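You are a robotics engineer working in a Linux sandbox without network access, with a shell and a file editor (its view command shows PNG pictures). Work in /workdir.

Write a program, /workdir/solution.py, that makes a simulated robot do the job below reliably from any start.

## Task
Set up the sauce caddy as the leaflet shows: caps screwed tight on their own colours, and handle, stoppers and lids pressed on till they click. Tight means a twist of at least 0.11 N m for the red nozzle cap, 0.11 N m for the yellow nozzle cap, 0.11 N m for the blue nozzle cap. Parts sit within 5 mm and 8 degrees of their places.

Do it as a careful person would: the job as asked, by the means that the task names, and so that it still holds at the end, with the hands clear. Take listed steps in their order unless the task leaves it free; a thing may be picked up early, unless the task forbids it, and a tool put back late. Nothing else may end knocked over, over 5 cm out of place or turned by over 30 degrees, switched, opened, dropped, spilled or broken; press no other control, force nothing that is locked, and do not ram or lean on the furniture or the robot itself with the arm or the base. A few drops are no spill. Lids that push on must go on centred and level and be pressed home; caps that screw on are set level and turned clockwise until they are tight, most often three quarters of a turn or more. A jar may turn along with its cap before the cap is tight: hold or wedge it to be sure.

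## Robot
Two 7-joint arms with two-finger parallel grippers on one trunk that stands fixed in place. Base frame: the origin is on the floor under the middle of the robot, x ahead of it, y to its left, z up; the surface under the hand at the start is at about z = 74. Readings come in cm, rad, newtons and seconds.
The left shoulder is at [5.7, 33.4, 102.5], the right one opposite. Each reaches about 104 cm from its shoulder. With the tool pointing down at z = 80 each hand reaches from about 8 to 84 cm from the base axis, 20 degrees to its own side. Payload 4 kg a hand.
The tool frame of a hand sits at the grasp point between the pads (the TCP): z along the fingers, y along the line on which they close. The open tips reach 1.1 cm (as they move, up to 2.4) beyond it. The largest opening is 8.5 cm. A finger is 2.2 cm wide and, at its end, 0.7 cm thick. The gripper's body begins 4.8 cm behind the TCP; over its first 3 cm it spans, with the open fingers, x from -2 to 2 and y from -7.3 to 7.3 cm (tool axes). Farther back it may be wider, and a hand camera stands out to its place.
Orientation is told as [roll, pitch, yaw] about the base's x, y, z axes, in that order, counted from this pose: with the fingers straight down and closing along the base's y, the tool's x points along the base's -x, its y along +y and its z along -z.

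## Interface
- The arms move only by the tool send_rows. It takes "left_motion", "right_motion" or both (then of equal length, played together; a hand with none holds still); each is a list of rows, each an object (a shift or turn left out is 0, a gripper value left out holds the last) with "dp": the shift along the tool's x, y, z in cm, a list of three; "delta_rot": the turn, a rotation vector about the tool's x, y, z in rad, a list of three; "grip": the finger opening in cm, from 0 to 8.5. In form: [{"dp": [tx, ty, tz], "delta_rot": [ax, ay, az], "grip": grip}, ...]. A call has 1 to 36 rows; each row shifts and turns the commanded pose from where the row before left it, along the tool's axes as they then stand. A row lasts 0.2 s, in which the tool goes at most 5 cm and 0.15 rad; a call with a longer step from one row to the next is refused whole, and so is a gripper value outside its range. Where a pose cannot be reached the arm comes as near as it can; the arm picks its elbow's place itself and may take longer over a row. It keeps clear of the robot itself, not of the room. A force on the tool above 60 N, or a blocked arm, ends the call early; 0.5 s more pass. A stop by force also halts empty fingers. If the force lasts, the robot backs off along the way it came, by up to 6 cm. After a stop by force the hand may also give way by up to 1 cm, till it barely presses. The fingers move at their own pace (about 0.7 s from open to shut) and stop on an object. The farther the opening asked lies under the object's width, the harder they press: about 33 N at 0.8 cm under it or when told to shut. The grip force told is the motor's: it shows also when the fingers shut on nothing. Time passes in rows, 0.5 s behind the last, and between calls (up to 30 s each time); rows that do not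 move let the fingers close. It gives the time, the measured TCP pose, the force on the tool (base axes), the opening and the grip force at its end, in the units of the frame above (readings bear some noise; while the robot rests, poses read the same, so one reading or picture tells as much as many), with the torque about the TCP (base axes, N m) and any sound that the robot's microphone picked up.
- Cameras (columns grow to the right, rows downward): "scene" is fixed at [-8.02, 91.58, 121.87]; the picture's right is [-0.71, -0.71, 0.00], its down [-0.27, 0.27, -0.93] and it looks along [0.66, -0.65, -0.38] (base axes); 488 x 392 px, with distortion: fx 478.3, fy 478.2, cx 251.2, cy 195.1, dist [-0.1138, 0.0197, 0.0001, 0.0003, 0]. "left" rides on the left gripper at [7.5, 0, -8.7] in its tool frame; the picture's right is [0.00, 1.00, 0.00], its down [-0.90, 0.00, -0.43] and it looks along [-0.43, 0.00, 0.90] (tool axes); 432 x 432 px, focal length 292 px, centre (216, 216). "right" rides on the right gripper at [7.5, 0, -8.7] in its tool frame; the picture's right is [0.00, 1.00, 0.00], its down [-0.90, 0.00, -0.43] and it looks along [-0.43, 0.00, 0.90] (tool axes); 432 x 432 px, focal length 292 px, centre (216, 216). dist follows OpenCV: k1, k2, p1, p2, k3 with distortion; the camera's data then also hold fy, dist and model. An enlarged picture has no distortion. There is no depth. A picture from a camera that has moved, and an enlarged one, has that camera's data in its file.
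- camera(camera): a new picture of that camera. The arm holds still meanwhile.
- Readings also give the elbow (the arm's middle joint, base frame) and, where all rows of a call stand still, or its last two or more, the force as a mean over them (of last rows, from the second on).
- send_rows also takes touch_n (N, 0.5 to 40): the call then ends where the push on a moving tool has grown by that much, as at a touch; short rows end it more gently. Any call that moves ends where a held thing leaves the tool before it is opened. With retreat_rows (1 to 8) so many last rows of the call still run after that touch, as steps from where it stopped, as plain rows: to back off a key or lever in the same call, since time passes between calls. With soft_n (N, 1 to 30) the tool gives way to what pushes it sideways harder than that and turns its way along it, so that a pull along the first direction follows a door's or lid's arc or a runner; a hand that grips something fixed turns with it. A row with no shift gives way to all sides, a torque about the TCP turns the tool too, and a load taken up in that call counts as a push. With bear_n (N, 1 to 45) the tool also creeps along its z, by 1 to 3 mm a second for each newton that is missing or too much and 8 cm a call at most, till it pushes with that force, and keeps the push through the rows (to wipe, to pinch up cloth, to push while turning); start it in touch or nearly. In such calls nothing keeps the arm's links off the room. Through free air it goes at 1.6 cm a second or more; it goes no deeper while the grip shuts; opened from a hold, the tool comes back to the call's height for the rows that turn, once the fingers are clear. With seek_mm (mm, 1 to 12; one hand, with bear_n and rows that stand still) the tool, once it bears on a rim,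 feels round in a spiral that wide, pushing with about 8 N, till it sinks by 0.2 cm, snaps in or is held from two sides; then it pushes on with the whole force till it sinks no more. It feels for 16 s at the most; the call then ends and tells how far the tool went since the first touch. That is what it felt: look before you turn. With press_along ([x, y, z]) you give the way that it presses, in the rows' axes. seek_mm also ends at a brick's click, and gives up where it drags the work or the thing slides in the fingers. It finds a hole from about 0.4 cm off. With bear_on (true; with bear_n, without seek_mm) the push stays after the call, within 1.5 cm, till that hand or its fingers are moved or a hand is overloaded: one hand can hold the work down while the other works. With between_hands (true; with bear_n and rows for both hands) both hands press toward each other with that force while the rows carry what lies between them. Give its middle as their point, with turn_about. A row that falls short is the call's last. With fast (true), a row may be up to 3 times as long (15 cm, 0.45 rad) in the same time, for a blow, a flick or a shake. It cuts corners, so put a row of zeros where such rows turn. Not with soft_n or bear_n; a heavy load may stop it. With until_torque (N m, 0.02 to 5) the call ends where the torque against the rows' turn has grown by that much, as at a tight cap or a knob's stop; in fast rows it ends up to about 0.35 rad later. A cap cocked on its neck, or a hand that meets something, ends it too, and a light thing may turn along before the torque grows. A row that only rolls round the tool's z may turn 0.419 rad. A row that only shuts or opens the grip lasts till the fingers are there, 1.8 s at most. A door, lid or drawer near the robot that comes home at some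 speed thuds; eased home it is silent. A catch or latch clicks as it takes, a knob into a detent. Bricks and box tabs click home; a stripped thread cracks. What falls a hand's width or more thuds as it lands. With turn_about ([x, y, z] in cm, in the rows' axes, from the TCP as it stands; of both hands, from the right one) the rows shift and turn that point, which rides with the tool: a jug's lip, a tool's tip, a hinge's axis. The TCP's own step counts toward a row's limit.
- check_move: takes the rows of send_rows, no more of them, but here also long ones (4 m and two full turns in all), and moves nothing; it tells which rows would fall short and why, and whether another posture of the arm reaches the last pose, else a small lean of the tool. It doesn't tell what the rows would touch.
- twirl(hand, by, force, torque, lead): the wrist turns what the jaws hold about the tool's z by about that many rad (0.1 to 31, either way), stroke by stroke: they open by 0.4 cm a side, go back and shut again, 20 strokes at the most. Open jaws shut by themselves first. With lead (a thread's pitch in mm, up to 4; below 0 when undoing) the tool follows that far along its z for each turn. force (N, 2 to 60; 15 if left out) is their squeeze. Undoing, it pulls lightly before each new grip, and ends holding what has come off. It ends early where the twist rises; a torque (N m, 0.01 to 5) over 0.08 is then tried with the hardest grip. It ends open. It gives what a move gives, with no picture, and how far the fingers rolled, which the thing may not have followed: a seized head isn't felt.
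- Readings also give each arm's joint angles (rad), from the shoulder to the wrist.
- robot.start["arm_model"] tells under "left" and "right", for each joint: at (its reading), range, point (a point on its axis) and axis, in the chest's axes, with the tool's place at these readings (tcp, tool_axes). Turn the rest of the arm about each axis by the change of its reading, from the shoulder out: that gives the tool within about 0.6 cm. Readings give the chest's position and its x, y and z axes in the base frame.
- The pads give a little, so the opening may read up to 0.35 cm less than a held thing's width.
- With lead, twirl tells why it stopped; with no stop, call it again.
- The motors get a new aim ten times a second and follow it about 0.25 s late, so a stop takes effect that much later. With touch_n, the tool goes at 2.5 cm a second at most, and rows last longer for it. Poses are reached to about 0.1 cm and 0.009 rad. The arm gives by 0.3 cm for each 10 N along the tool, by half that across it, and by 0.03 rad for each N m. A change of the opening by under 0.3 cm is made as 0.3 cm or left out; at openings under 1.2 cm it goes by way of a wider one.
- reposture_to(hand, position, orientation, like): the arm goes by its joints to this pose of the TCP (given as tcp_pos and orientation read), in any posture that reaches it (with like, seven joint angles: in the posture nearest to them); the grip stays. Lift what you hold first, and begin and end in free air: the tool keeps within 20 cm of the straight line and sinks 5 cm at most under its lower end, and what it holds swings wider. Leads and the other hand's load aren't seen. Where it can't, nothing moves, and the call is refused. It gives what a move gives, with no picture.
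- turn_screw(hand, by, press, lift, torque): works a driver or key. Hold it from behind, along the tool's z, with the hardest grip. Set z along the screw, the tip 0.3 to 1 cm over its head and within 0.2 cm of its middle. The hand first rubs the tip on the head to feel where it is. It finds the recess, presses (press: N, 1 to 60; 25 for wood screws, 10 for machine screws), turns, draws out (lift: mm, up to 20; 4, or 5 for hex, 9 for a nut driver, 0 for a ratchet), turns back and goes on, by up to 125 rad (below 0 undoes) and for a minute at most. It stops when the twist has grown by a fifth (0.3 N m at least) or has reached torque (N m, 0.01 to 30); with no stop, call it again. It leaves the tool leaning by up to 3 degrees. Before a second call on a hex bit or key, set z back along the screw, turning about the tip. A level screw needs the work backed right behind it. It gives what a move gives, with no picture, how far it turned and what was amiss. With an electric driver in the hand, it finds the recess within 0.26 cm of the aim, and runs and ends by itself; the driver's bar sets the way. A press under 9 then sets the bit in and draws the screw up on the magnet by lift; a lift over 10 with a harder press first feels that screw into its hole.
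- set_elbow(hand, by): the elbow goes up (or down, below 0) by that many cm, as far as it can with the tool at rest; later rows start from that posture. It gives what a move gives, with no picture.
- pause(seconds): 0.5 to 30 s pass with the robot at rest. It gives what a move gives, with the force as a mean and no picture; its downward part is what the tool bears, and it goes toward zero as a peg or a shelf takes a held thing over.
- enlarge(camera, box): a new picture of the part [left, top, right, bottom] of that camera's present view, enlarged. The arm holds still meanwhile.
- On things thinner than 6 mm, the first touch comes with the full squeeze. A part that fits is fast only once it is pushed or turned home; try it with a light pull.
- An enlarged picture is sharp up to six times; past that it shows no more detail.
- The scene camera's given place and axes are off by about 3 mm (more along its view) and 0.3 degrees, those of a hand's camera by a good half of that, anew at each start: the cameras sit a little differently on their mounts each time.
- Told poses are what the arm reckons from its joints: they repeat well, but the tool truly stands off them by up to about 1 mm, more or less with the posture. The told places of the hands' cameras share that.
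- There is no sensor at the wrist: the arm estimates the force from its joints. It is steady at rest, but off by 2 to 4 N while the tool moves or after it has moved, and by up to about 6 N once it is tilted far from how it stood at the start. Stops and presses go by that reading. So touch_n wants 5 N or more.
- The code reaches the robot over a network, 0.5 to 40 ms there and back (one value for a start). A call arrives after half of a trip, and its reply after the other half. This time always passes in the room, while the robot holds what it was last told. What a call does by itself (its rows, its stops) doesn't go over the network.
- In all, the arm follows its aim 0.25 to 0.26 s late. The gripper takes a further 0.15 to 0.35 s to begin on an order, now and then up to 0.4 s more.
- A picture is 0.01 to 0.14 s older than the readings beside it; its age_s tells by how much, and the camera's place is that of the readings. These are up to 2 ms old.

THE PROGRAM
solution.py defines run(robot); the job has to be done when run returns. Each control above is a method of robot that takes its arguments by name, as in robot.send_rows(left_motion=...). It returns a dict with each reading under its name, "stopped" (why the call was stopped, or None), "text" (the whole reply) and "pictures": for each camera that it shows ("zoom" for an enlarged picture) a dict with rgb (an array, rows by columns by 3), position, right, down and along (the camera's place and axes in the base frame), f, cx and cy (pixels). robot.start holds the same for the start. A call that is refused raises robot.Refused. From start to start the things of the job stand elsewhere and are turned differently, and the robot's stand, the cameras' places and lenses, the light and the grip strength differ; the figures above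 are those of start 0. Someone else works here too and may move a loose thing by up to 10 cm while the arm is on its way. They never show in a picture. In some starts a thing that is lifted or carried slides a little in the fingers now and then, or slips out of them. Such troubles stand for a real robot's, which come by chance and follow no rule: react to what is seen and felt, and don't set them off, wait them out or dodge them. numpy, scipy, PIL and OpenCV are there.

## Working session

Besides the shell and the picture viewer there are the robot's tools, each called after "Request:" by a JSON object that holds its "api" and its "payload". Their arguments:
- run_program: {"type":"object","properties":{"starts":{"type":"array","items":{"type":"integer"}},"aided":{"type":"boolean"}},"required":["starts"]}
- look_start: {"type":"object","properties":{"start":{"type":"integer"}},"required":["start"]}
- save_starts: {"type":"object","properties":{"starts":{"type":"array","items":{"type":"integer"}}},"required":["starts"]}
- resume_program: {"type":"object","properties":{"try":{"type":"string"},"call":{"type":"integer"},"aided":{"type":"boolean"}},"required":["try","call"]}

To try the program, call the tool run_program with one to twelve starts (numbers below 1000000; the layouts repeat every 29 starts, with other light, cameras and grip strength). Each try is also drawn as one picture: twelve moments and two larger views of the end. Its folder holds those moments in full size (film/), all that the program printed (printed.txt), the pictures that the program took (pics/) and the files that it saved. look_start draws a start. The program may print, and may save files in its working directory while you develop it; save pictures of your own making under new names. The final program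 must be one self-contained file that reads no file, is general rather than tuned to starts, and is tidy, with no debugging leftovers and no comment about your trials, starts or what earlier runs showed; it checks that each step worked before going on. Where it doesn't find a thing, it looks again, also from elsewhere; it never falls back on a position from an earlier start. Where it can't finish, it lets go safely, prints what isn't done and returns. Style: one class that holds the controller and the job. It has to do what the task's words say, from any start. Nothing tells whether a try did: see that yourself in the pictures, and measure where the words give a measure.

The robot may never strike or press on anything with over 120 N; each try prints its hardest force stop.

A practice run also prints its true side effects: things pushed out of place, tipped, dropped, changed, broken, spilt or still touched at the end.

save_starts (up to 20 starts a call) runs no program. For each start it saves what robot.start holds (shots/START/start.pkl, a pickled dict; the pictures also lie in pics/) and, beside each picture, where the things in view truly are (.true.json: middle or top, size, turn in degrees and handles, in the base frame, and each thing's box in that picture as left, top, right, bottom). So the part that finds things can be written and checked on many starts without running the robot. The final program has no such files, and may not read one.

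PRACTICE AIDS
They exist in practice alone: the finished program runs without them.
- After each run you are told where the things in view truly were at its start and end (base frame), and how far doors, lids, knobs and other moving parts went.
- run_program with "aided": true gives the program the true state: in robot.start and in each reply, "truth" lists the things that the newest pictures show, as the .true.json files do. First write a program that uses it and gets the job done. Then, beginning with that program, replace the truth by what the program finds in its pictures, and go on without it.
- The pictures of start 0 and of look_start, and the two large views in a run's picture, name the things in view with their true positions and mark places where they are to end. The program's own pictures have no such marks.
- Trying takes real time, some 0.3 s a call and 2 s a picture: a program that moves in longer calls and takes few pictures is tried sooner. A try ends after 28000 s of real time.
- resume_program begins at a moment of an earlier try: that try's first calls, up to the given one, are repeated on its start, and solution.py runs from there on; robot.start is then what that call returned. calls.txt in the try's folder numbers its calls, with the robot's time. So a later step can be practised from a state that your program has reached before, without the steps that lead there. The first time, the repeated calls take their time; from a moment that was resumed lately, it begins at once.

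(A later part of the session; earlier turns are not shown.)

View /workdir/runs/029_start25/film.png

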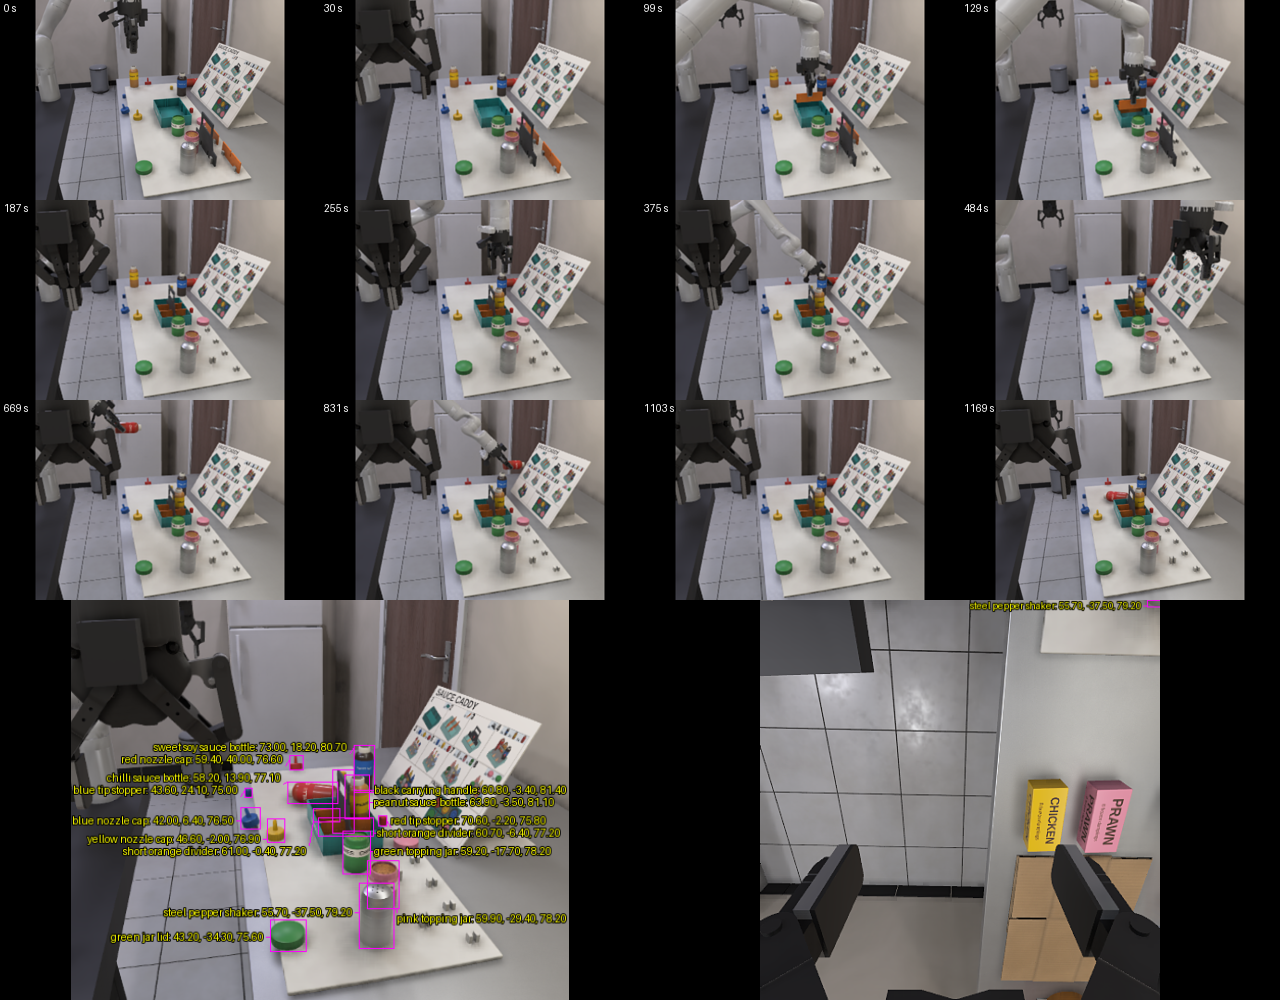

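View /workdir/runs/029_start21/film.png

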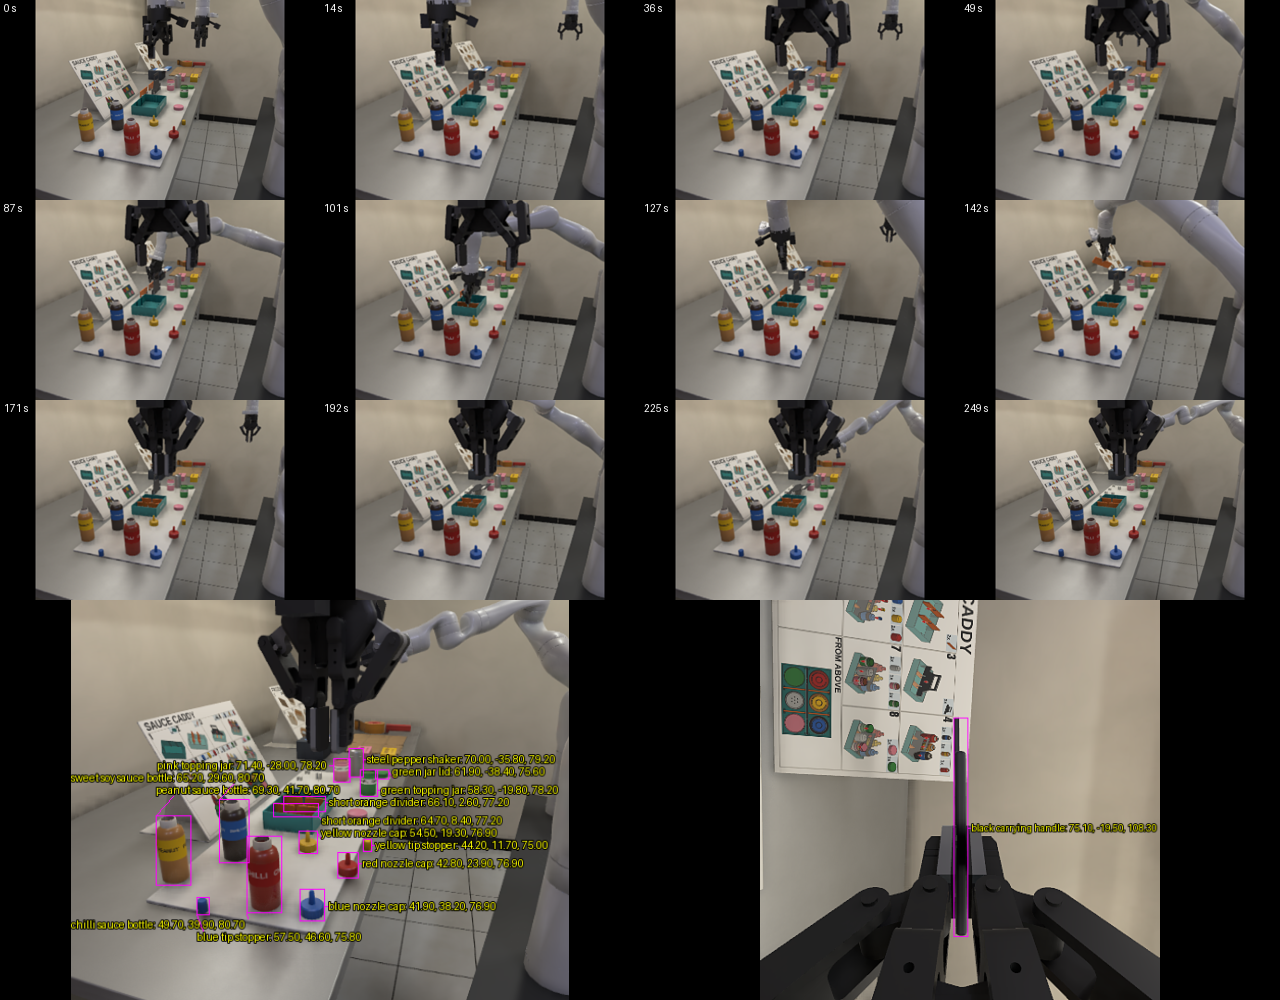

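```bash
cd /workdir; cat dev/kin.py dev/plan.py; python3 dev/build.py tail.py
```

```text
# ---------------------------------------------------------------- the arms

def shoulder(hand):
    return np.array([6, 33 * SIDE[hand], 102.5])


def wrist_of(T):
    return T[:3, 3] - WRIST * T[:3, 2]


def backed(T, by):
    return T @ pose(-Z * by)


def posture(hand, T, flare=0.3):
    """The joint angles for the tool's pose with the elbow up and a little out; None if it is out of reach."""
    side, tool, span = SIDE[hand], T[:3, 2], wrist_of(T) - shoulder(hand)
    length = norm(span)
    if not 28 < length < REACH + 0.01:
        return None
    ahead = span / length
    left = unit(np.cross(Z, ahead))
    rise = np.arccos((UPPER_ARM ** 2 + length ** 2 - FOREARM ** 2) / (2 * UPPER_ARM * length))
    upper = ahead * np.cos(rise) + (np.cross(ahead, left) * np.cos(flare) + side * left * np.sin(flare)) * np.sin(rise)
    fore = unit(span - UPPER_ARM * upper)
    first, second, third = unit(np.cross([Z, upper, fore], [upper, fore, tool]))
    return np.array([-side * np.arctan2(upper[1], upper[0]), angle(Z, upper, first), side * angle(first, second, upper),
                     angle(upper, fore, second), side * angle(second, third, fore), angle(fore, tool, third),
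                     side * angle(third, -T[:3, 1], tool)])


def strain(hand, T):
    """A cost that grows as the pose comes near the arm's limits."""
    joints, wrist = posture(hand, T), wrist_of(T)
    if joints is None:
        return np.inf
    length = norm(wrist - shoulder(hand))
    near = np.array([(length - 70) / 3, (38 - length) / 7, (abs(joints[4]) - 2.1) / 0.6, (joints[5] - 1.65) / 0.3,
                     (0.7 - joints[5]) / 0.4, (abs(joints[6]) - 2.0) / 0.65, (36 - np.hypot(*wrist[:2])) / 10,
                     (-SIDE[hand] * wrist[1] - 10) / 20])
    return np.inf if near.max() > 1 else (np.maximum(near, 0) ** 2).sum()


def within_reach(hand, T):
    """The pose, leant about the TCP as far as the arm's length calls for."""
    out = T[:3, 3] - shoulder(hand)
    widest = np.arccos(np.clip((out @ out + WRIST ** 2 - REACH ** 2) / (2 * WRIST * norm(out)), -1, 1))
    lean = swing(T[:3, 2], unit(out))
    return nudged(T, np.r_[0, 0, 0, unit(lean) * max(norm(lean) - widest, 0)])


def feasible(hand, path):
    """The path, leant where it is too far away, in steps that one row can take."""
    return steps(path[:1] + [within_reach(hand, T) for T in path[1:]], 4.9, 0.148)


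def keeps_posture(hand, path, joints):
    """Whether a path that turns the tool leaves the wrist unflipped and within its range while the elbow is up."""
    if sum(norm(offset(b, a)[3:]) for a, b in zip(path, path[1:])) < 0.6:
        return True
    postures = [each for each in (posture(hand, T) for T in path) if each is not None]
    wrist = np.unwrap([joints, *postures], axis=0)[:, 4:]
    smooth = (np.abs(np.diff(wrist[1:], axis=0)) < 0.45).all() and (wrist[1:, 1] > 0.25).all()
    return smooth and joints[5] > 0 and (np.abs(wrist) < (3.1, 2.1, 3.2)).all()


def meeting(hand, up=-X):
    """Where a hand holds a part out for the other one: from the side, high above everything and about upright.

    The part's top points along up in the tool's frame.
    """
    tilt, roll = np.arccos(np.clip(-up[2], -0.32, 0.54)), angle(up * (1, 1, 0) - 0.001 * X, -X, Z)
    spot = 46, -6 * SIDE[hand], 103 + 9 * max(tilt - np.pi / 2, 0) - 2 * abs(up[1])
    return downward(spot, (1.75 - np.pi) * SIDE[hand]) @ pose(axes=turn(-Y * tilt) @ turn(Z * roll))


def twisting(a, b, twist):
    """The way from a to b that tips the tool directly and rolls it about its own axis by the twist."""
    tip = swing(a[:3, 2], b[:3, 2])
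    return [pose(a[:3, 3] + (b[:3, 3] - a[:3, 3]) * t, turn(tip * t) @ a[:3, :3] @ turn(Z * twist * t))
            for t in np.linspace(0, 1, int(2 * (abs(twist) + norm(tip))) + 2)]


def twists(a, b):
    """The short and the long way of rolling the tool from a to b."""
    twist = angle(turn(swing(a[:3, 2], b[:3, 2])) @ a[:3, 0], b[:3, 0], b[:3, 2])
    return twist, twist - np.copysign(2 * np.pi, twist)


def grasp(part, hold, tilt):
    """The tool's pose in the part's frame. A positive tilt lifts the camera."""
    width, low, bite = hold
    past = bite * abs(np.sin(tilt))
    if is_round(part) and abs(tilt) > 0.6:
        past = min(past, width / 2 - 0.2 - 1.1 * abs(np.cos(tilt)))
    tips = pose((-np.sign(tilt) * past, 0, low + 1.1 * abs(np.sin(tilt))), turn(Y * tilt) * (-1, 1, -1))
    return upright((0, 0, 0), 0 if is_round(part) else np.pi / 2) @ backed(tips, tip_reach(width))


def grasps(part, holds):
    """The part's grasps in which only the pads touch it, each with its width, its tilt and a cost."""
    for tilt, (rank, hold), flip in product(TILTS if is_round(part) else TILTS[:9], enumerate(holds), (0, 1)):
        tool, balls = grasp(part, hold, tilt), gripper(round(hold[0] + 0.6, 1)).balls
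        tool = turned_over(part) @ tool if flip else tool
        if abs(tilt) * flip < 1 and (distance(part.shape, inverse(tool), balls[:, :3]) - balls[:, 3]).min() > 0.05:
            yield Record(tool=tool, width=hold[0], tilt=np.pi - tilt_of(tool), cost=0.3 * rank + 0.7 * (tilt != 0),
                         lever=abs(hold[1] + 1.1 - part.shape.middle[2]) * is_round(part))
    for (y, z, width), skew, way in product(part.edge_holds, (0, 0.15, -0.15, 0.35, -0.35, 0.55, -0.55), (1, -1)):
        half, cos, sin = part.shape.corners[:, 0].max(), np.cos(skew), abs(np.sin(skew))
        middle, span = pose((0, y, z), turn(Y * skew) @ np.c_[way * Y, way * Z, X]), width * cos + 2 * half * sin
        yield Record(tool=backed(middle, tip_reach(span) - width / 2 * sin - half * cos + 0.3), width=span,
                     tilt=np.pi / 2 + skew, cost=1 + sin, lever=0)


def by_edges(part, width):
    return not is_round(part) and width > 1


def is_shallow(part, local):
    """Whether the tips take only the very top of a plate that has this pose in the tool's frame. It may hang askew."""
    return not is_round(part) and apply(inverse(local), Z * tip_reach(0))[2] > part.shape.corners[:, 2].max() - 0.9


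def spins(round_=True):
    """The turns about its own z that leave a round or a flat part the same."""
    count = 36 if round_ else 2
    return [upright((0, 0, 0), i * 2 * np.pi / count) for i in range(count)]


def spun_like(part, T, model):
    """The one of the part's equal poses at T that is turned most like the model."""
    local = inverse(T) @ model
    yaw = np.arctan2(local[1, 0] - local[0, 1], local[0, 0] + local[1, 1])
    return T @ upright((0, 0, 0), yaw if is_round(part) else np.round(yaw / np.pi) * np.pi)


def squeezed(part, T):
    """The part's pose in the tool's frame once the pads have centred it and lie flat on it."""
    axes = T[:3, :3]
    if is_round(part):
        change = turn(swing(axes[:, 2], unit(axes[:, 2] * (1, 0, 1))))
    else:
        across = axes[:, np.abs(axes[1]).argmax()]
        change = turn(swing(across, Y * np.sign(across[1])) * (0.5 if is_shallow(part, T) else 1))
    pivot = T[:3, 3] - axes[:, 2] * (axes[:, 2] @ T[:3, 3])
    return pose(pivot * (1, 0, 1) + change @ (T[:3, 3] - pivot), change @ axes)

    # ------------------------------------------------------------ planning

    def hidden_share(self, tool, opening, points, others):
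        """The share of the points that the hand's camera would not see from this pose."""
        view = Record(T=tool @ MOUNT, f=292, centre=216, size=432, hands=[(gripper(round(min(opening, 8.5), 1)), tool)])
        return 1 - in_sight(view, points, others).mean()

    def crowding(self, balls, T, obstacles):
        gaps = self.gaps(balls, T, obstacles)
        return np.inf if gaps.min() < 0.1 else 3 * (np.maximum(1 - gaps[2:], 0) ** 2).sum()

    def cheapest(self, options, extra, limit):
        """The best of the options (cost, tool) once its extra cost is added, if it stays under the limit."""
        best = limit, None
        for cost, tool in sorted(options, key=lambda option: option[0]):
            if cost < best[0]:
                best = min(best, (cost + extra(tool), tool), key=lambda option: option[0])
        return best if best[1] is not None else (np.inf, None)

    def pose_cost(self, hand, tool, rise):
        """What the pose costs in strain, in tilt and in being like one that failed. The hand must be able to rise."""
        cost = strain(hand, tool)
        if cost < np.inf:
            cost = max(cost, strain(hand, raised(tool, rise)))
            cost += 8 * sum(norm(offset(T, tool) / (12, 12, 12, 0.5, 0.5, 0.5)) < 1
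                            for side, T in self.barred if side == hand)
        return cost + 2 * np.arccos(np.clip(-tool[2, 2], -1, 1)) ** 2 + self.setbacks * self.random.uniform(0, 0.5)

    def spares(self, part):
        """How much wider than the part the fingers may open round it, the best first."""
        cramped = part.mounted or distance(self.tray.shape, self.tray.T, [middle_of(part)])[0] < 2
        return (0.8,) if cramped else (1.7, 0.8)

    def best_pick(self, hand, part, T, tools, opening, limit=np.inf, giver=()):
        """The cost and the pose of the best of the tool's poses at which to take or press the part at T."""
        carried, options = self.stack(part), []
        balls, points = self.body(opening), apply(T, part.skin[::len(part.skin) // 40 + 1])
        obstacles = [*self.obstacles(*carried), *giver]
        for tool in tools:
            lean = offset(within_reach(hand, raised(tool, 2.5)), tool) * (0, 0, 0, 1, 1, 1)
            lean *= not is_round(part) and opening > 0
            if norm(lean) < (0.25 if is_shallow(part, inverse(tool) @ T) else 0.06) and tool[2, 2] < 0.05:
                tool = backed(nudged(backed(tool, -tip_reach(0)), lean), tip_reach(0))
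                options.append((self.pose_cost(hand, tool, 1) + 60 * lean @ lean, tool))

        def extra(tool):
            cost = self.crowding(balls, tool, obstacles)
            if cost < np.inf:
                ready = self.standoff(hand, tool)
                cost += self.crowding(balls, ready, obstacles)
                cost += 2 * self.hidden_share(ready, opening, points, self.others(*carried)) ** 2
            return cost

        return self.cheapest(options, extra, limit)

    def standoff(self, hand, tool):
        return within_reach(hand, backed(tool, STANDOFF))

    def best_place(self, hand, part, goal, local, width, limit=np.inf):
        """The cost and the tool's pose for putting the part, held in the local pose, at the goal."""
        carried, rise = self.stack(part), rise_from(part, goal)
        obstacles = self.obstacles(*carried)
        balls, loaded = self.body(width + 0.8), self.body(width, part, local)
        tools = [goal @ spin @ inverse(local) for spin in spins(is_round(part))]

        def extra(tool):
            cost = self.crowding(balls, tool, obstacles)
            if cost < np.inf:
                hover, ready = raised(tool, rise), self.ready_above(hand, tool, loaded, rise, obstacles)
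                cost += np.inf if ready is None else 4 * norm(offset(ready, tool)[3:]) ** 2
                cost += self.crowding(balls, self.standoff(hand, tool), obstacles)
                others = self.others(*carried)
                cost += 2 * self.hidden_share(hover, width, apply(hover @ local, top_of(part)), others) ** 2
                if is_seat(goal):
                    others = self.others(part.base, *carried) + [(part.shape, hover @ local)]
                    cost += 2 * self.hidden_share(hover, width, apply(part.base.T, top_of(part.base)), others) ** 2
            return cost

        return self.cheapest([(self.pose_cost(hand, tool, rise), tool) for tool in tools], extra, limit)

    def ready_above(self, hand, tool, balls, rise, obstacles):
        """The lowest pose over the tool's pose at which the hand and its load have good room all round."""
        for height in np.arange(rise + 1.3, 20, 1.5):
            ready = within_reach(hand, raised(tool, height))
            room = self.gaps(balls, ready, obstacles).min()
            if not 0 < room < 1:
                return ready if room > 0 else None
        return None

    def moves(self, part, source, hands, limit, giver=()):
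        """The ways of taking the part at the source, as long as they cost less than limit()."""
        holds = part.holds
        for cap in self.stack(part)[1:2]:
            height = norm(cap.T[:3, 3] - part.T[:3, 3])
            holds = [(width, low + height, bite) for width, low, bite in cap.holds] + SIDE_HOLDS
        for way, hand in product(grasps(part, holds), hands):
            cost = way.cost + 0.1 * self.parked[hand] + (way.lever * np.sin(tilt_of(source)) / 2.2) ** 2
            for rank, spare in enumerate(self.spares(part)):
                if cost + 2 * rank + 2 * (tilt_of(source) - way.tilt) ** 2 < limit():
                    tools = [source @ spin @ way.tool for spin in spins(is_round(part))]
                    taking, tool = self.best_pick(hand, part, source, tools, way.width + spare, limit() - cost, giver)
                    if tool is not None:
                        yield Record(hand=hand, width=way.width, opening=way.width + spare, tilt=way.tilt, tool=tool,
                                     local=inverse(way.tool), cost=cost + 2 * rank + taking)
                        break

    def best_move(self, part, source, goals, limit=25.0, hands=SIDE, giver=()):
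        """The cheapest way of taking the part, in one grasp, from the source to one of the goals; or None.

        Each goal is a pose with the cost of getting on from there.
        """
        best = None
        for move in self.moves(part, source, hands, lambda: limit, giver):
            for goal, onward in goals:
                if move.cost + onward + 2 * (tilt_of(goal) - move.tilt) ** 2 < limit:
                    cost, _ = self.best_place(move.hand, part, goal, move.local, move.width, limit - move.cost - onward)
                    if move.cost + cost + onward < limit:
                        limit = move.cost + cost + onward
                        best = Record(**{**vars(move), "goal": goal, "cost": limit})
        return best

    def best_handover(self, part, source, limit):
        """The cheapest way of taking the part at the source for the other hand to seat it, or None."""
        for move in sorted(self.moves(part, source, SIDE, lambda: limit - STOP_COST), key=lambda move: move.cost):
            offered = meeting(move.hand, move.local[:3, 2])
            cost = move.cost + STOP_COST + strain(move.hand, offered)
            if move.tilt > 1 and cost < limit:
                giver = [(gripper(round(move.width, 1)).whole, offered)]
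                onward = self.best_move(part, offered @ move.local, [(seat_of(part), 0)], limit - cost,
                                        [OTHER[move.hand]], giver)
                if onward:
                    return Record(**{**vars(move), "goal": None, "cost": cost + onward.cost})
        return None

    def best_way(self, part, source, goals, limit):
        """The cheapest move or, for a part that has fallen over, handover; or None."""
        best = self.best_move(part, source, goals, limit)
        if tilt_of(source) > 0.5 and not is_tiny(part):
            best = self.best_handover(part, source, best.cost if best else limit) or best
        return best

    def best_touch(self, part, point, besides=()):
        """The hand and the pose in which its shut tips reach the point on or by the part; or None."""
        best = Record(cost=np.inf)
        for tilt, hand in product(TILTS[:9], SIDE):
            tool = pose(axes=turn(Y * tilt) * (-1, 1, -1)) @ pose((1.1 * np.sign(tilt), 0, -tip_reach(0)))
            tools = [pose(point) @ spin @ tool for spin in spins()]
            cost, tool = self.best_pick(hand, part, part.T, tools, 0, best.cost, besides)
            cost += 0.5 * self.parked[hand] + 5 * abs(tilt)
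            if cost < best.cost:
                best = Record(hand=hand, tool=tool, cost=cost)
        return best if best.cost < np.inf else None

    def pushes(self, part, way):
        """The touches beside a fallen part and the shifts with which it can be pushed that way, the shortest first."""
        obstacles, points = self.obstacles(*self.stack(part)), apply(part.T, self.skin_of(part))
        skin, middle = balls_at(points + 0.3 * Z), middle_of(part)
        room = min(self.gaps(skin, np.eye(4), obstacles).min(), 0.2) - 0.1
        point = middle + way * (((points - middle) @ way).min() - 1.8)
        point[2] = 0.35 + (BOARD if self.beyond_board(point) < 1.5 else TABLE)
        solids = [(each.shape, each.T) for each in self.stack(part)]
        ahead = [(shape, pose(-way * length) @ T) for shape, T in obstacles for length in (3, 6)]
        touch = self.best_touch(part, point, solids + ahead) or self.best_touch(part, point, solids)
        for length in range(1, 25) if touch else ():
            shift, end = pose(way * length), middle + way * length
            tool = pose(way * 0.7) @ shift @ touch.tool
            if (self.beyond_board(middle) < -1 < self.beyond_board(end) or not self.over_table(end + 4 * way)
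                    or strain(touch.hand, tool) == np.inf or self.gaps(skin, shift, obstacles).min() < room
                    or self.gaps(self.body(0), tool, obstacles).min() < 0):
                return
            yield Record(**vars(touch), length=length, shift=shift, stroke=tool @ inverse(touch.tool))

    def best_push(self, part):
        """The push after which the part can be grasped best or, with no such push, any that moves it."""
        best, limit = None, 25
        for quarter in range(4):
            rolls = is_round(part) and quarter % 2 == 0 and abs(part.T[2, 2]) < 0.8
            for push in self.pushes(part, turn(Z * quarter * np.pi / 2) @ unit(part.T[:3, 1] * (1, 1, 0))):
                cost, taking = 0.1 * push.cost + 0.2 * push.length + 4 * rolls, np.inf
                if push.length % 3 == 0:
                    moves = self.moves(part, self.settled(part, push.shift @ part.T), SIDE, lambda: limit - cost)
                    taking = min((move.cost for move in moves), default=np.inf)
                cost = min(cost + taking, 25 - self.random.uniform(0, 0.2) * push.length)
                if cost < limit:
                    best, limit = push, cost
        if best is None:
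            raise RuntimeError(f"no grasp takes the {part.name} to its place")
        return best

    def best_stroke(self, cap):
        """The hand, the first pose and the angle of the best clockwise stroke on a cap in the caddy."""
        best, hold, obstacles = Record(cost=np.inf), cap.holds[0], self.obstacles(cap, cap.base)
        for tilt, hand in product(TILTS[:7], SIDE):
            if 2 * tilt ** 2 < best.cost:
                balls, tools = self.body(hold[0] + 0.8), [cap.T @ spin @ grasp(cap, hold, tilt) for spin in spins()]
                costs = [self.pose_cost(hand, tool, 1) for tool in tools]
                costs = [cost if cost > best.cost else cost + self.crowding(balls, tool, obstacles)
                         for cost, tool in zip(costs, tools)]
                for first, count in product(range(len(tools)), (3, 5, 7, 10)):
                    cost = max(costs[first - i] for i in range(count + 1)) + 6 / count + 0.5 * self.parked[hand]
                    if cost < best.cost:
                        best = Record(hand=hand, tool=tools[first], arc=count * 2 * np.pi / len(tools), cost=cost)
        if best.cost == np.inf:
            raise RuntimeError(f"there is no room to turn the {cap.name}")
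        return best

    def free_spots(self, part):
        """Upright poses on the board with room round them, the handiest first."""
        spots = apply(self.board.T, box(np.arange(-12, 6, 2), np.arange(-36, 37, 3), (BOARD - TABLE,)))
        others = self.obstacles(*self.stack(part))
        room = np.min([distance(shape, T, spots + Z * z) for shape, T in others for z in (0.5, 6)], axis=0)
        worth = np.minimum(room, 9) - np.abs(spots[:, :2] - (52, self.tray.T[1, 3] / 2)) @ (0.1, 0.15)
        chosen = []
        for i in np.argsort(-worth):
            if room[i] > part.shape.corners[:, :2].max() + 2 and all(norm(spots[i] - other) > 7 for other in chosen):
                chosen.append(spots[i])
        return [pose(spot, self.board.T[:3, :3]) for spot in chosen]

    def lying_spots(self, part):
        """Poses in which the part would lie on the board with room round it."""
        poses = [resting(part.shape, turn(Z * side * np.pi / 2) @ turn(Y * np.pi / 2), *spot[:2, 3], BOARD)
                 for spot in self.free_spots(part) for side in (1, -1)]
        others, points = self.obstacles(*self.stack(part)), self.skin_of(part)
        return [T for T in poses if all(distance(*other, apply(T, points)).min() > 1 for other in others)]

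    def next_move(self, part):
        """The move that seats the part, or readies it for that by a handover or by way of free spots; or None."""
        goals = [(seat_of(part), 0)]
        best = self.best_way(part, part.T, goals, 9 + 2 * tilt_of(part.T))
        for layer in (self.free_spots(part)[:4], self.lying_spots(part)[:6] if tilt_of(part.T) > 0.5 else []):
            limit = best.cost if best else 25
            if limit > 2 + STOP_COST + tilt_of(part.T):
                moves = [self.best_way(part, spot, goals, min(limit - STOP_COST, 12)) for spot in layer]
                goals += [(spot, move.cost + STOP_COST) for spot, move in zip(layer, moves) if move]
                best = self.best_move(part, part.T, goals, limit) or best
        return best
1931 lines
```

Request:
{"api": "run_program", "payload": {"starts": [21,22,25,26,27,241,215], "aided": true}}

```text
start 21: the program ran to its end; ended at 1353 s after 914 calls; force stops 0; side effects: none; picture: runs/030_start21/film.png
truly, at the start (base frame, cm): short orange divider middle [80.2, -10.3, 76.8], turned -76.0 degrees; short orange divider middle [83.8, -24.9, 76.8], turned -76.0 degrees; chilli sauce bottle middle [49.7, 39.9, 80.7], turned -176.0 degrees; peanut sauce bottle middle [69.3, 41.7, 80.7], turned 92.0 degrees; sweet soy sauce bottle middle [65.2, 29.6, 80.7], turned 133.0 degrees; green topping jar middle [58.3, -19.8, 78.2], turned 34.0 degrees; pink topping jar middle [71.4, -28.0, 78.2], turned -73.0 degrees; steel pepper shaker middle [70.0, -35.8, 79.2], turned 33.0 degrees; black carrying handle middle [76.6, -18.9, 81.0], turned -76.0 degrees; red nozzle cap middle [42.8, 23.9, 76.9], turned -98.0 degrees; red tip stopper middle [74.3, 16.8, 75.8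], turned 66.0 degrees; yellow nozzle cap middle [54.5, 19.3, 76.9], turned -53.0 degrees; yellow tip stopper middle [44.2, 11.7, 75.0], turned -102.0 degrees; blue nozzle cap middle [41.9, 38.2, 76.9], turned 108.0 degrees; blue tip stopper middle [57.5, 46.6, 75.8], turned -136.0 degrees; green jar lid middle [61.9, -38.4, 75.6], turned 169.0 degrees
truly, at the end (base frame, cm): short orange divider middle [66.3, 2.6, 77.2], turned 14.0 degrees; short orange divider middle [64.9, 8.4, 77.2], turned -166.0 degrees; chilli sauce bottle middle [67.1, 12.1, 81.1], turned -108.0 degrees; peanut sauce bottle middle [68.6, 6.3, 81.1], turned 54.0 degrees; sweet soy sauce bottle middle [69.9, 0.4, 81.1], turned 129.0 degrees; green topping jar middle [61.1, 10.8, 78.6], turned -176.0 degrees; pink topping jar middle [64.2, -1.2, 78.6], turned 66.0 degrees; steel pepper shaker middle [62.7, 4.8, 79.6], turned 27.0 degrees; black carrying handle middle [65.5, 5.5, 81.4], turned 104.0 degrees; red nozzle cap middle [67.1, 12.1, 88.0], turned 149.0 degrees; red tip stopper middle [67.1, 12.1, 89.7], turned -11.0 degrees; yellow nozzle cap middle [68.6, 6.3, 88.0], turned 61.0 degrees; yellow tip stopper middle [68.6, 6.3, 89.7], turned -37.0 degrees; blue nozzle cap middle [69.9, 0.4, 88.0], turned -79.0 degrees; blue tip stopper middle [69.9, 0.4, 89.7], turned 116.0 degrees; green jar lid middle [61.1, 10.8, 81.7], turned -170.0 degrees
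Setback: the fingers missed the pink lid.
The caddy is set up.
real 1965 s, robot 1353 s, calls 914

start 22: the program ran to its end; ended at 1425 s after 913 calls; force stops 0; side effects: none; picture: runs/030_start22/film.png
truly, at the start (base frame, cm): short orange divider middle [63.6, -23.6, 76.8], turned -96.0 degrees; short orange divider middle [62.0, -38.5, 76.8], turned -96.0 degrees; chilli sauce bottle middle [79.9, 20.1, 76.4], turned 83.0 degrees; peanut sauce bottle middle [70.0, 33.8, 80.7], turned 141.0 degrees; sweet soy sauce bottle middle [43.7, 6.6, 80.7], turned 174.0 degrees; green topping jar middle [40.5, -25.5, 78.2], turned 179.0 degrees; pink topping jar middle [52.5, -29.1, 78.2], turned -75.0 degrees; steel pepper shaker middle [52.1, -44.2, 79.2], turned 85.0 degrees; black carrying handle middle [57.3, -30.5, 81.0], turned -96.0 degrees; red nozzle cap middle [48.9, 27.7, 76.9], turned 164.0 degrees; red tip stopper middle [67.4, 1.5, 75.8], turned -3.0 degrees; yellow nozzle cap middle [65.1, 8.4, 76.9], turned 172.0 degrees; yellow tip stopper middle [41.9, 26.0, 75.8], turned 29.0 degrees; blue nozzle cap middle [55.8, 37.7, 76.9], turned 179.0 degrees; blue tip stopper middle [41.4, 22.2, 75.8], turned -91.0 degrees; green jar lid middle [36.6, -37.1, 75.6], turned 31.0 degrees
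truly, at the end (base frame, cm): short orange divider middle [55.0, -6.6, 77.2], turned 174.0 degrees; short orange divider middle [55.7, -0.7, 77.2], turned -6.0 degrees; chilli sauce bottle middle [58.9, 2.0, 81.1], turned -89.0 degrees; peanut sauce bottle middle [58.5, -3.9, 81.1], turned -77.0 degrees; sweet soy sauce bottle middle [57.7, -10.1, 81.1], turned -17.0 degrees; green topping jar middle [53.0, 2.7, 78.6], turned -135.0 degrees; pink topping jar middle [51.9, -9.4, 78.6], turned 29.0 degrees; steel pepper shaker middle [52.4, -3.3, 79.6], turned -108.0 degrees; black carrying handle middle [55.3, -3.6, 81.4], turned 84.0 degrees; red nozzle cap middle [58.9, 2.0, 88.0], turned 55.0 degrees; red tip stopper middle [58.9, 2.0, 89.7], turned 26.0 degrees; yellow nozzle cap middle [58.5, -3.9, 88.0], turned 26.0 degrees; yellow tip stopper middle [58.5, -3.9, 89.7], turned -158.0 degrees; blue nozzle cap middle [57.7, -10.1, 88.0], turned 44.0 degrees; blue tip stopper middle [57.7, -10.1, 89.7], turned -172.0 degrees; green jar lid middle [53.0, 2.7, 81.7], turned 170.0 degrees
The caddy is set up.
real 2236 s, robot 1425 s, calls 913

start 25: the program ran to its end; ended at 1682 s after 1045 calls; force stops 0; side effects: none; picture: runs/030_start25/film.png
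truly, at the start (base frame, cm): short orange divider middle [70.3, -23.0, 76.8], turned -93.0 degrees; short orange divider middle [69.6, -38.0, 76.8], turned -93.0 degrees; chilli sauce bottle middle [84.7, 30.7, 76.4], turned -94.0 degrees; peanut sauce bottle middle [51.0, 37.6, 80.7], turned -44.0 degrees; sweet soy sauce bottle middle [73.0, 18.2, 80.7], turned -136.0 degrees; green topping jar middle [59.2, -17.7, 78.2], turned 163.0 degrees; pink topping jar middle [59.9, -29.4, 78.2], turned 96.0 degrees; steel pepper shaker middle [55.7, -37.5, 79.2], turned -114.0 degrees; black carrying handle middle [64.5, -30.2, 81.0], turned -93.0 degrees; red nozzle cap middle [59.4, 40.0, 76.6], turned 12.0 degrees; red tip stopper middle [70.6, -2.2, 75.8], turned 143.0 degrees; yellow nozzle cap middle [46.6, -2.0, 76.9], turned 61.0 degrees; yellow tip stopper middle [70.3, 27.7, 75.8], turned 78.0 degrees; blue nozzle cap middle [42.0, 6.4, 76.5], turned -159.0 degrees; blue tip stopper middle [43.6, 24.1, 75.0], turned 59.0 degrees; green jar lid middle [43.2, -34.3, 75.6], turned -25.0 degrees
truly, at the end (base frame, cm): short orange divider middle [60.8, -6.3, 77.2], turned -3.0 degrees; short orange divider middle [61.1, -0.3, 77.2], turned -3.0 degrees; chilli sauce bottle middle [64.3, 2.4, 81.1], turned 124.0 degrees; peanut sauce bottle middle [64.1, -3.4, 81.1], turned 123.0 degrees; sweet soy sauce bottle middle [63.8, -9.5, 81.1], turned 60.0 degrees; green topping jar middle [58.4, 3.1, 78.6], turned -145.0 degrees; pink topping jar middle [57.6, -9.4, 78.6], turned -147.0 degrees; steel pepper shaker middle [58.0, -3.2, 79.6], turned 50.0 degrees; black carrying handle middle [61.0, -3.3, 81.4], turned 87.0 degrees; red nozzle cap middle [64.3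, 2.4, 88.0], turned -171.0 degrees; red tip stopper middle [64.3, 2.4, 89.7], turned 92.0 degrees; yellow nozzle cap middle [64.1, -3.4, 88.0], turned -150.0 degrees; yellow tip stopper middle [64.1, -3.4, 89.7], turned -60.0 degrees; blue nozzle cap middle [63.8, -9.5, 88.0], turned -54.0 degrees; blue tip stopper middle [63.8, -9.5, 89.7], turned -19.0 degrees; green jar lid middle [58.4, 3.1, 81.7], turned 50.0 degrees
Setback: it found no way there; nothing moved.
Setback: the chilli bottle slipped out of the hand.
Setback: no grasp takes the red stopper to its place.
Setback: the shaker slipped out of the hand.
The caddy is set up.
real 2559 s, robot 1682 s, calls 1045

start 26: the program ran to its end; ended at 1395 s after 909 calls; force stops 0; side effects: none; picture: runs/030_start26/film.png
truly, at the start (base frame, cm): short orange divider middle [68.0, -30.5, 76.8], turned -96.0 degrees; short orange divider middle [66.4, -45.4, 76.8], turned -96.0 degrees; chilli sauce bottle middle [44.3, 6.3, 80.7], turned -87.0 degrees; peanut sauce bottle middle [67.6, 28.3, 80.7], turned -17.0 degrees; sweet soy sauce bottle middle [71.0, 6.1, 80.7], turned -124.0 degrees; green topping jar middle [48.2, -6.4, 78.2], turned 17.0 degrees; pink topping jar middle [60.4, -51.2, 78.2], turned 52.0 degrees; steel pepper shaker middle [52.5, -45.2, 79.2], turned -134.0 degrees; black carrying handle middle [61.7, -37.4, 81.0], turned -96.0 degrees; red nozzle cap middle [49.9, 29.7, 76.9], turned -84.0 degrees; red tip stopper middle [69.3, -18.8, 75.8], turned -68.0 degrees; yellow nozzle cap middle [45.2, -19.6, 76.9], turned 91.0 degrees; yellow tip stopper middle [68.5, 14.4, 75.8], turned 141.0 degrees; blue nozzle cap middle [58.5, 28.7, 76.9], turned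 76.0 degrees; blue tip stopper middle [77.3, 20.8, 75.0], turned 57.0 degrees; green jar lid middle [39.0, -34.5, 75.5], turned -20.0 degrees
truly, at the end (base frame, cm): short orange divider middle [59.4, -13.4, 77.2], turned -6.0 degrees; short orange divider middle [60.0, -7.4, 77.2], turned -6.0 degrees; chilli sauce bottle middle [63.3, -4.7, 81.1], turned -170.0 degrees; peanut sauce bottle middle [62.8, -10.6, 81.1], turned 59.0 degrees; sweet soy sauce bottle middle [62.1, -16.7, 81.1], turned -10.0 degrees; green topping jar middle [57.3, -3.9, 78.6], turned 80.0 degrees; pink topping jar middle [56.3, -16.0, 78.6], turned -175.0 degrees; steel pepper shaker middle [56.6, -10.1, 79.6], turned -157.0 degrees; black carrying handle middle [59.7, -10.4, 81.4], turned 84.0 degrees; red nozzle cap middle [63.3, -4.7, 88.0], turned 163.0 degrees; red tip stopper middle [63.3, -4.7, 89.7], turned -114.0 degrees; yellow nozzle cap middle [62.8, -10.6, 88.0], turned -155.0 degrees; yellow tip stopper middle [62.8, -10.6, 89.7], turned -104.0 degrees; blue nozzle cap middle [62.1, -16.7, 88.0], turned -69.0 degrees; blue tip stopper middle [62.1, -16.7, 89.7], turned 10.0 degrees; green jar lid middle [57.3, -3.9, 81.7], turned 120.0 degrees
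The caddy is set up.
real 2048 s, robot 1395 s, calls 909

start 27: the program ran to its end; ended at 1820 s after 1236 calls; force stops 0; side effects: none; picture: runs/030_start27/film.png
truly, at the start (base frame, cm): short orange divider middle [63.9, -20.2, 76.8], turned -91.0 degrees; short orange divider middle [63.7, -35.2, 76.8], turned -91.0 degrees; chilli sauce bottle middle [38.4, 48.8, 76.3], turned 4.0 degrees; peanut sauce bottle middle [60.8, 28.3, 80.7], turned 78.0 degrees; sweet soy sauce bottle middle [54.6, 14.7, 80.7], turned 128.0 degrees; green topping jar middle [50.5, -14.5, 78.2], turned 6.0 degrees; pink topping jar middle [52.6, -28.5, 78.2], turned -52.0 degrees; steel pepper shaker middle [42.9, -34.1, 79.2], turned -27.0 degrees; black carrying handle middle [58.3, -27.6, 81.0], turned -91.0 degrees; red nozzle cap middle [37.6, 28.2, 76.9], turned 1.0 degrees; red tip stopper middle [41.6, 2.4, 75.8], turned -5.0 degrees; yellow nozzle cap middle [46.6, 20.7, 76.9], turned 51.0 degrees; yellow tip stopper middle [47.3, 27.6, 75.8], turned 19.0 degrees; blue nozzle cap middle [35.9, 40.8, 76.5], turned -28.0 degrees; blue tip stopper middle [48.5, 33.5, 75.8], turned -71.0 degrees; green jar lid middle [37.1, -6.2, 75.6], turned 129.0 degrees
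truly, at the end (base frame, cm): short orange divider middle [53.9, -4.0, 77.2], turned 179.0 degrees; short orange divider middle [54.0, 2.0, 77.2], turned -1.0 degrees; chilli sauce bottle middle [57.0, 4.9, 81.1], turned -43.0 degrees; peanut sauce bottle middle [57.0, -1.0, 81.1], turned 3.0 degrees; sweet soy sauce bottle middle [56.7, -7.0, 81.1], turned 26.0 degrees; green topping jar middle [50.9, 5.4, 78.6], turned 45.0 degrees; pink topping jar middle [50.9, -7.1, 78.6], turned 28.0 degrees; steel pepper shaker middle [50.9, -1.0, 79.6], turned -134.0 degrees; black carrying handle middle [53.9, -1.0, 81.4], turned 89.0 degrees; yellow nozzle cap middle [57.0, -1.0, 88.0], turned -172.0 degrees; blue nozzle cap middle [56.7, -7.0, 88.0], turned 60.0 degrees; blue tip stopper middle [56.7, -7.0, 89.7], turned -135.0 degrees; green jar lid middle [50.9, 5.4, 81.7], turned 170.0 degrees; pink jar lid middle [50.9, -7.1, 81.7], turned -64.0 degrees; chicken dumpling pack middle [39.2, -67.3, 76.0], turned -88.0 degrees; prawn dumpling pack middle [49.2, -67.5, 76.0], turned -88.0 degrees
Setback: the chilli bottle could not be brought to its place.
The caddy is set up.
real 2616 s, robot 1820 s, calls 1236

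start 241: the program ran to its end; ended at 1392 s after 897 calls; force stops 0; side effects: none; picture: runs/030_start241/film.png
truly, at the start (base frame, cm): short orange divider middle [71.3, -27.2, 76.8], turned -86.0 degrees; short orange divider middle [72.3, -42.1, 76.8], turned -86.0 degrees; chilli sauce bottle middle [63.4, 17.2, 80.7], turned 153.0 degrees; peanut sauce bottle middle [42.9, 21.8, 80.7], turned -28.0 degrees; sweet soy sauce bottle middle [51.0, 4.5, 80.7], turned -171.0 degrees; green topping jar middle [53.6, -29.2, 78.2], turned 19.0 degrees; pink topping jar middle [45.5, -45.4, 78.2], turned -171.0 degrees; steel pepper shaker middle [60.3, -48.5, 79.2], turned -178.0 degrees; black carrying handle middle [66.3, -35.0, 81.0], turned -86.0 degrees; red nozzle cap middle [42.6, 14.0, 76.9], turned -166.0 degrees; red tip stopper middle [71.2, -1.5, 75.8], turned -47.0 degrees; yellow nozzle cap middle [44.2, -10.4, 76.9], turned 69.0 degrees; yellow tip stopper middle [43.8, 27.6, 75.8], turned 4.0 degrees; blue nozzle cap middle [42.9, 6.3, 76.9], turned 76.0 degrees; blue tip stopper middle [59.9, 34.7, 74.8], turned -176.0 degrees; green jar lid middle [44.4, -37.3, 75.6], turned 165.0 degrees
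truly, at the end (base frame, cm): short orange divider middle [60.1, -11.7, 77.2], turned 4.0 degrees; short orange divider middle [59.7, -5.8, 77.2], turned 4.0 degrees; chilli sauce bottle middle [62.5, -2.5, 81.1], turned 70.0 degrees; peanut sauce bottle middle [62.8, -8.7, 81.1], turned -74.0 degrees; sweet soy sauce bottle middle [63.2, -14.6, 81.1], turned 27.0 degrees; green topping jar middle [56.3, -2.8, 78.6], turned 32.0 degrees; pink topping jar middle [57.5, -15.1, 78.6], turned -53.0 degrees; steel pepper shaker middle [57.0, -9.0, 79.6], turned 161.0 degrees; black carrying handle middle [59.9, -8.8, 81.4], turned -86.0 degrees; red nozzle cap middle [62.5, -2.5, 88.0], turned 78.0 degrees; red tip stopper middle [62.5, -2.5, 89.7], turned -122.0 degrees; yellow nozzle cap middle [62.8, -8.7, 88.0], turned 119.0 degrees; yellow tip stopper middle [62.8, -8.7, 89.7], turned 166.0 degrees; blue nozzle cap middle [63.2, -14.6, 88.0], turned 165.0 degrees; blue tip stopper middle [63.2, -14.6, 89.7], turned 88.0 degrees; green jar lid middle [56.3, -2.8, 81.7], turned -116.0 degrees
The caddy is set up.
real 2111 s, robot 1392 s, calls 897

start 215: the program ran to its end; ended at 1341 s after 877 calls; force stops 0; side effects: none; picture: runs/030_start215/film.png
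truly, at the start (base frame, cm): short orange divider middle [78.7, -17.0, 76.8], turned -78.0 degrees; short orange divider middle [81.9, -31.6, 76.8], turned -78.0 degrees; chilli sauce bottle middle [62.3, 28.6, 80.7], turned -157.0 degrees; peanut sauce bottle middle [45.3, 19.4, 80.7], turned -114.0 degrees; sweet soy sauce bottle middle [59.2, 14.6, 80.7], turned 29.0 degrees; green topping jar middle [63.6, -18.2, 78.2], turned -43.0 degrees; pink topping jar middle [58.9, -41.7, 78.2], turned -20.0 degrees; steel pepper shaker middle [50.1, -14.9, 79.2], turned -10.0 degrees; black carrying handle middle [74.9, -25.5, 81.0], turned -78.0 degrees; red nozzle cap middle [45.5, 10.2, 76.9], turned 176.0 degrees; red tip stopper middle [53.2, 12.9, 75.8], turned -111.0 degrees; yellow nozzle cap middle [54.2, -5.7, 76.9], turned -140.0 degrees; yellow tip stopper middle [40.9, 35.4, 75.8], turned 0.0 degrees; blue nozzle cap middle [71.0, 37.8, 76.6], turned -24.0 degrees; blue tip stopper middle [41.2, 41.7, 75.0], turned 47.0 degrees; green jar lid middle [51.5, -31.5, 75.3], turned -125.0 degrees
truly, at the end (base frame, cm): short orange divider middle [65.2, -3.7, 77.2], turned 12.0 degrees; short orange divider middle [63.9, 2.1, 77.2], turned 12.0 degrees; chilli sauce bottle middle [66.2, 5.6, 81.1], turned -98.0 degrees; peanut sauce bottle middle [67.7, -0.1, 81.1], turned -94.0 degrees; sweet soy sauce bottle middle [68.8, -6.0, 81.1], turned -147.0 degrees; green topping jar middle [60.3, 4.6, 78.6], turned -37.0 degrees; pink topping jar middle [63.0, -7.4, 78.6], turned 64.0 degrees; steel pepper shaker middle [61.6, -1.5, 79.6], turned -103.0 degrees; black carrying handle middle [64.5, -0.8, 81.4], turned -78.0 degrees; red nozzle cap middle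 [66.2, 5.6, 88.0], turned 77.0 degrees; red tip stopper middle [66.2, 5.6, 89.7], turned -96.0 degrees; yellow nozzle cap middle [67.7, -0.1, 88.0], turned -112.0 degrees; yellow tip stopper middle [67.7, -0.1, 89.7], turned -132.0 degrees; blue nozzle cap middle [68.8, -6.0, 88.0], turned 30.0 degrees; blue tip stopper middle [68.8, -6.0, 89.7], turned -57.0 degrees; green jar lid middle [60.3, 4.6, 81.7], turned 12.0 degrees
The caddy is set up.
real 2075 s, robot 1341 s, calls 877
```

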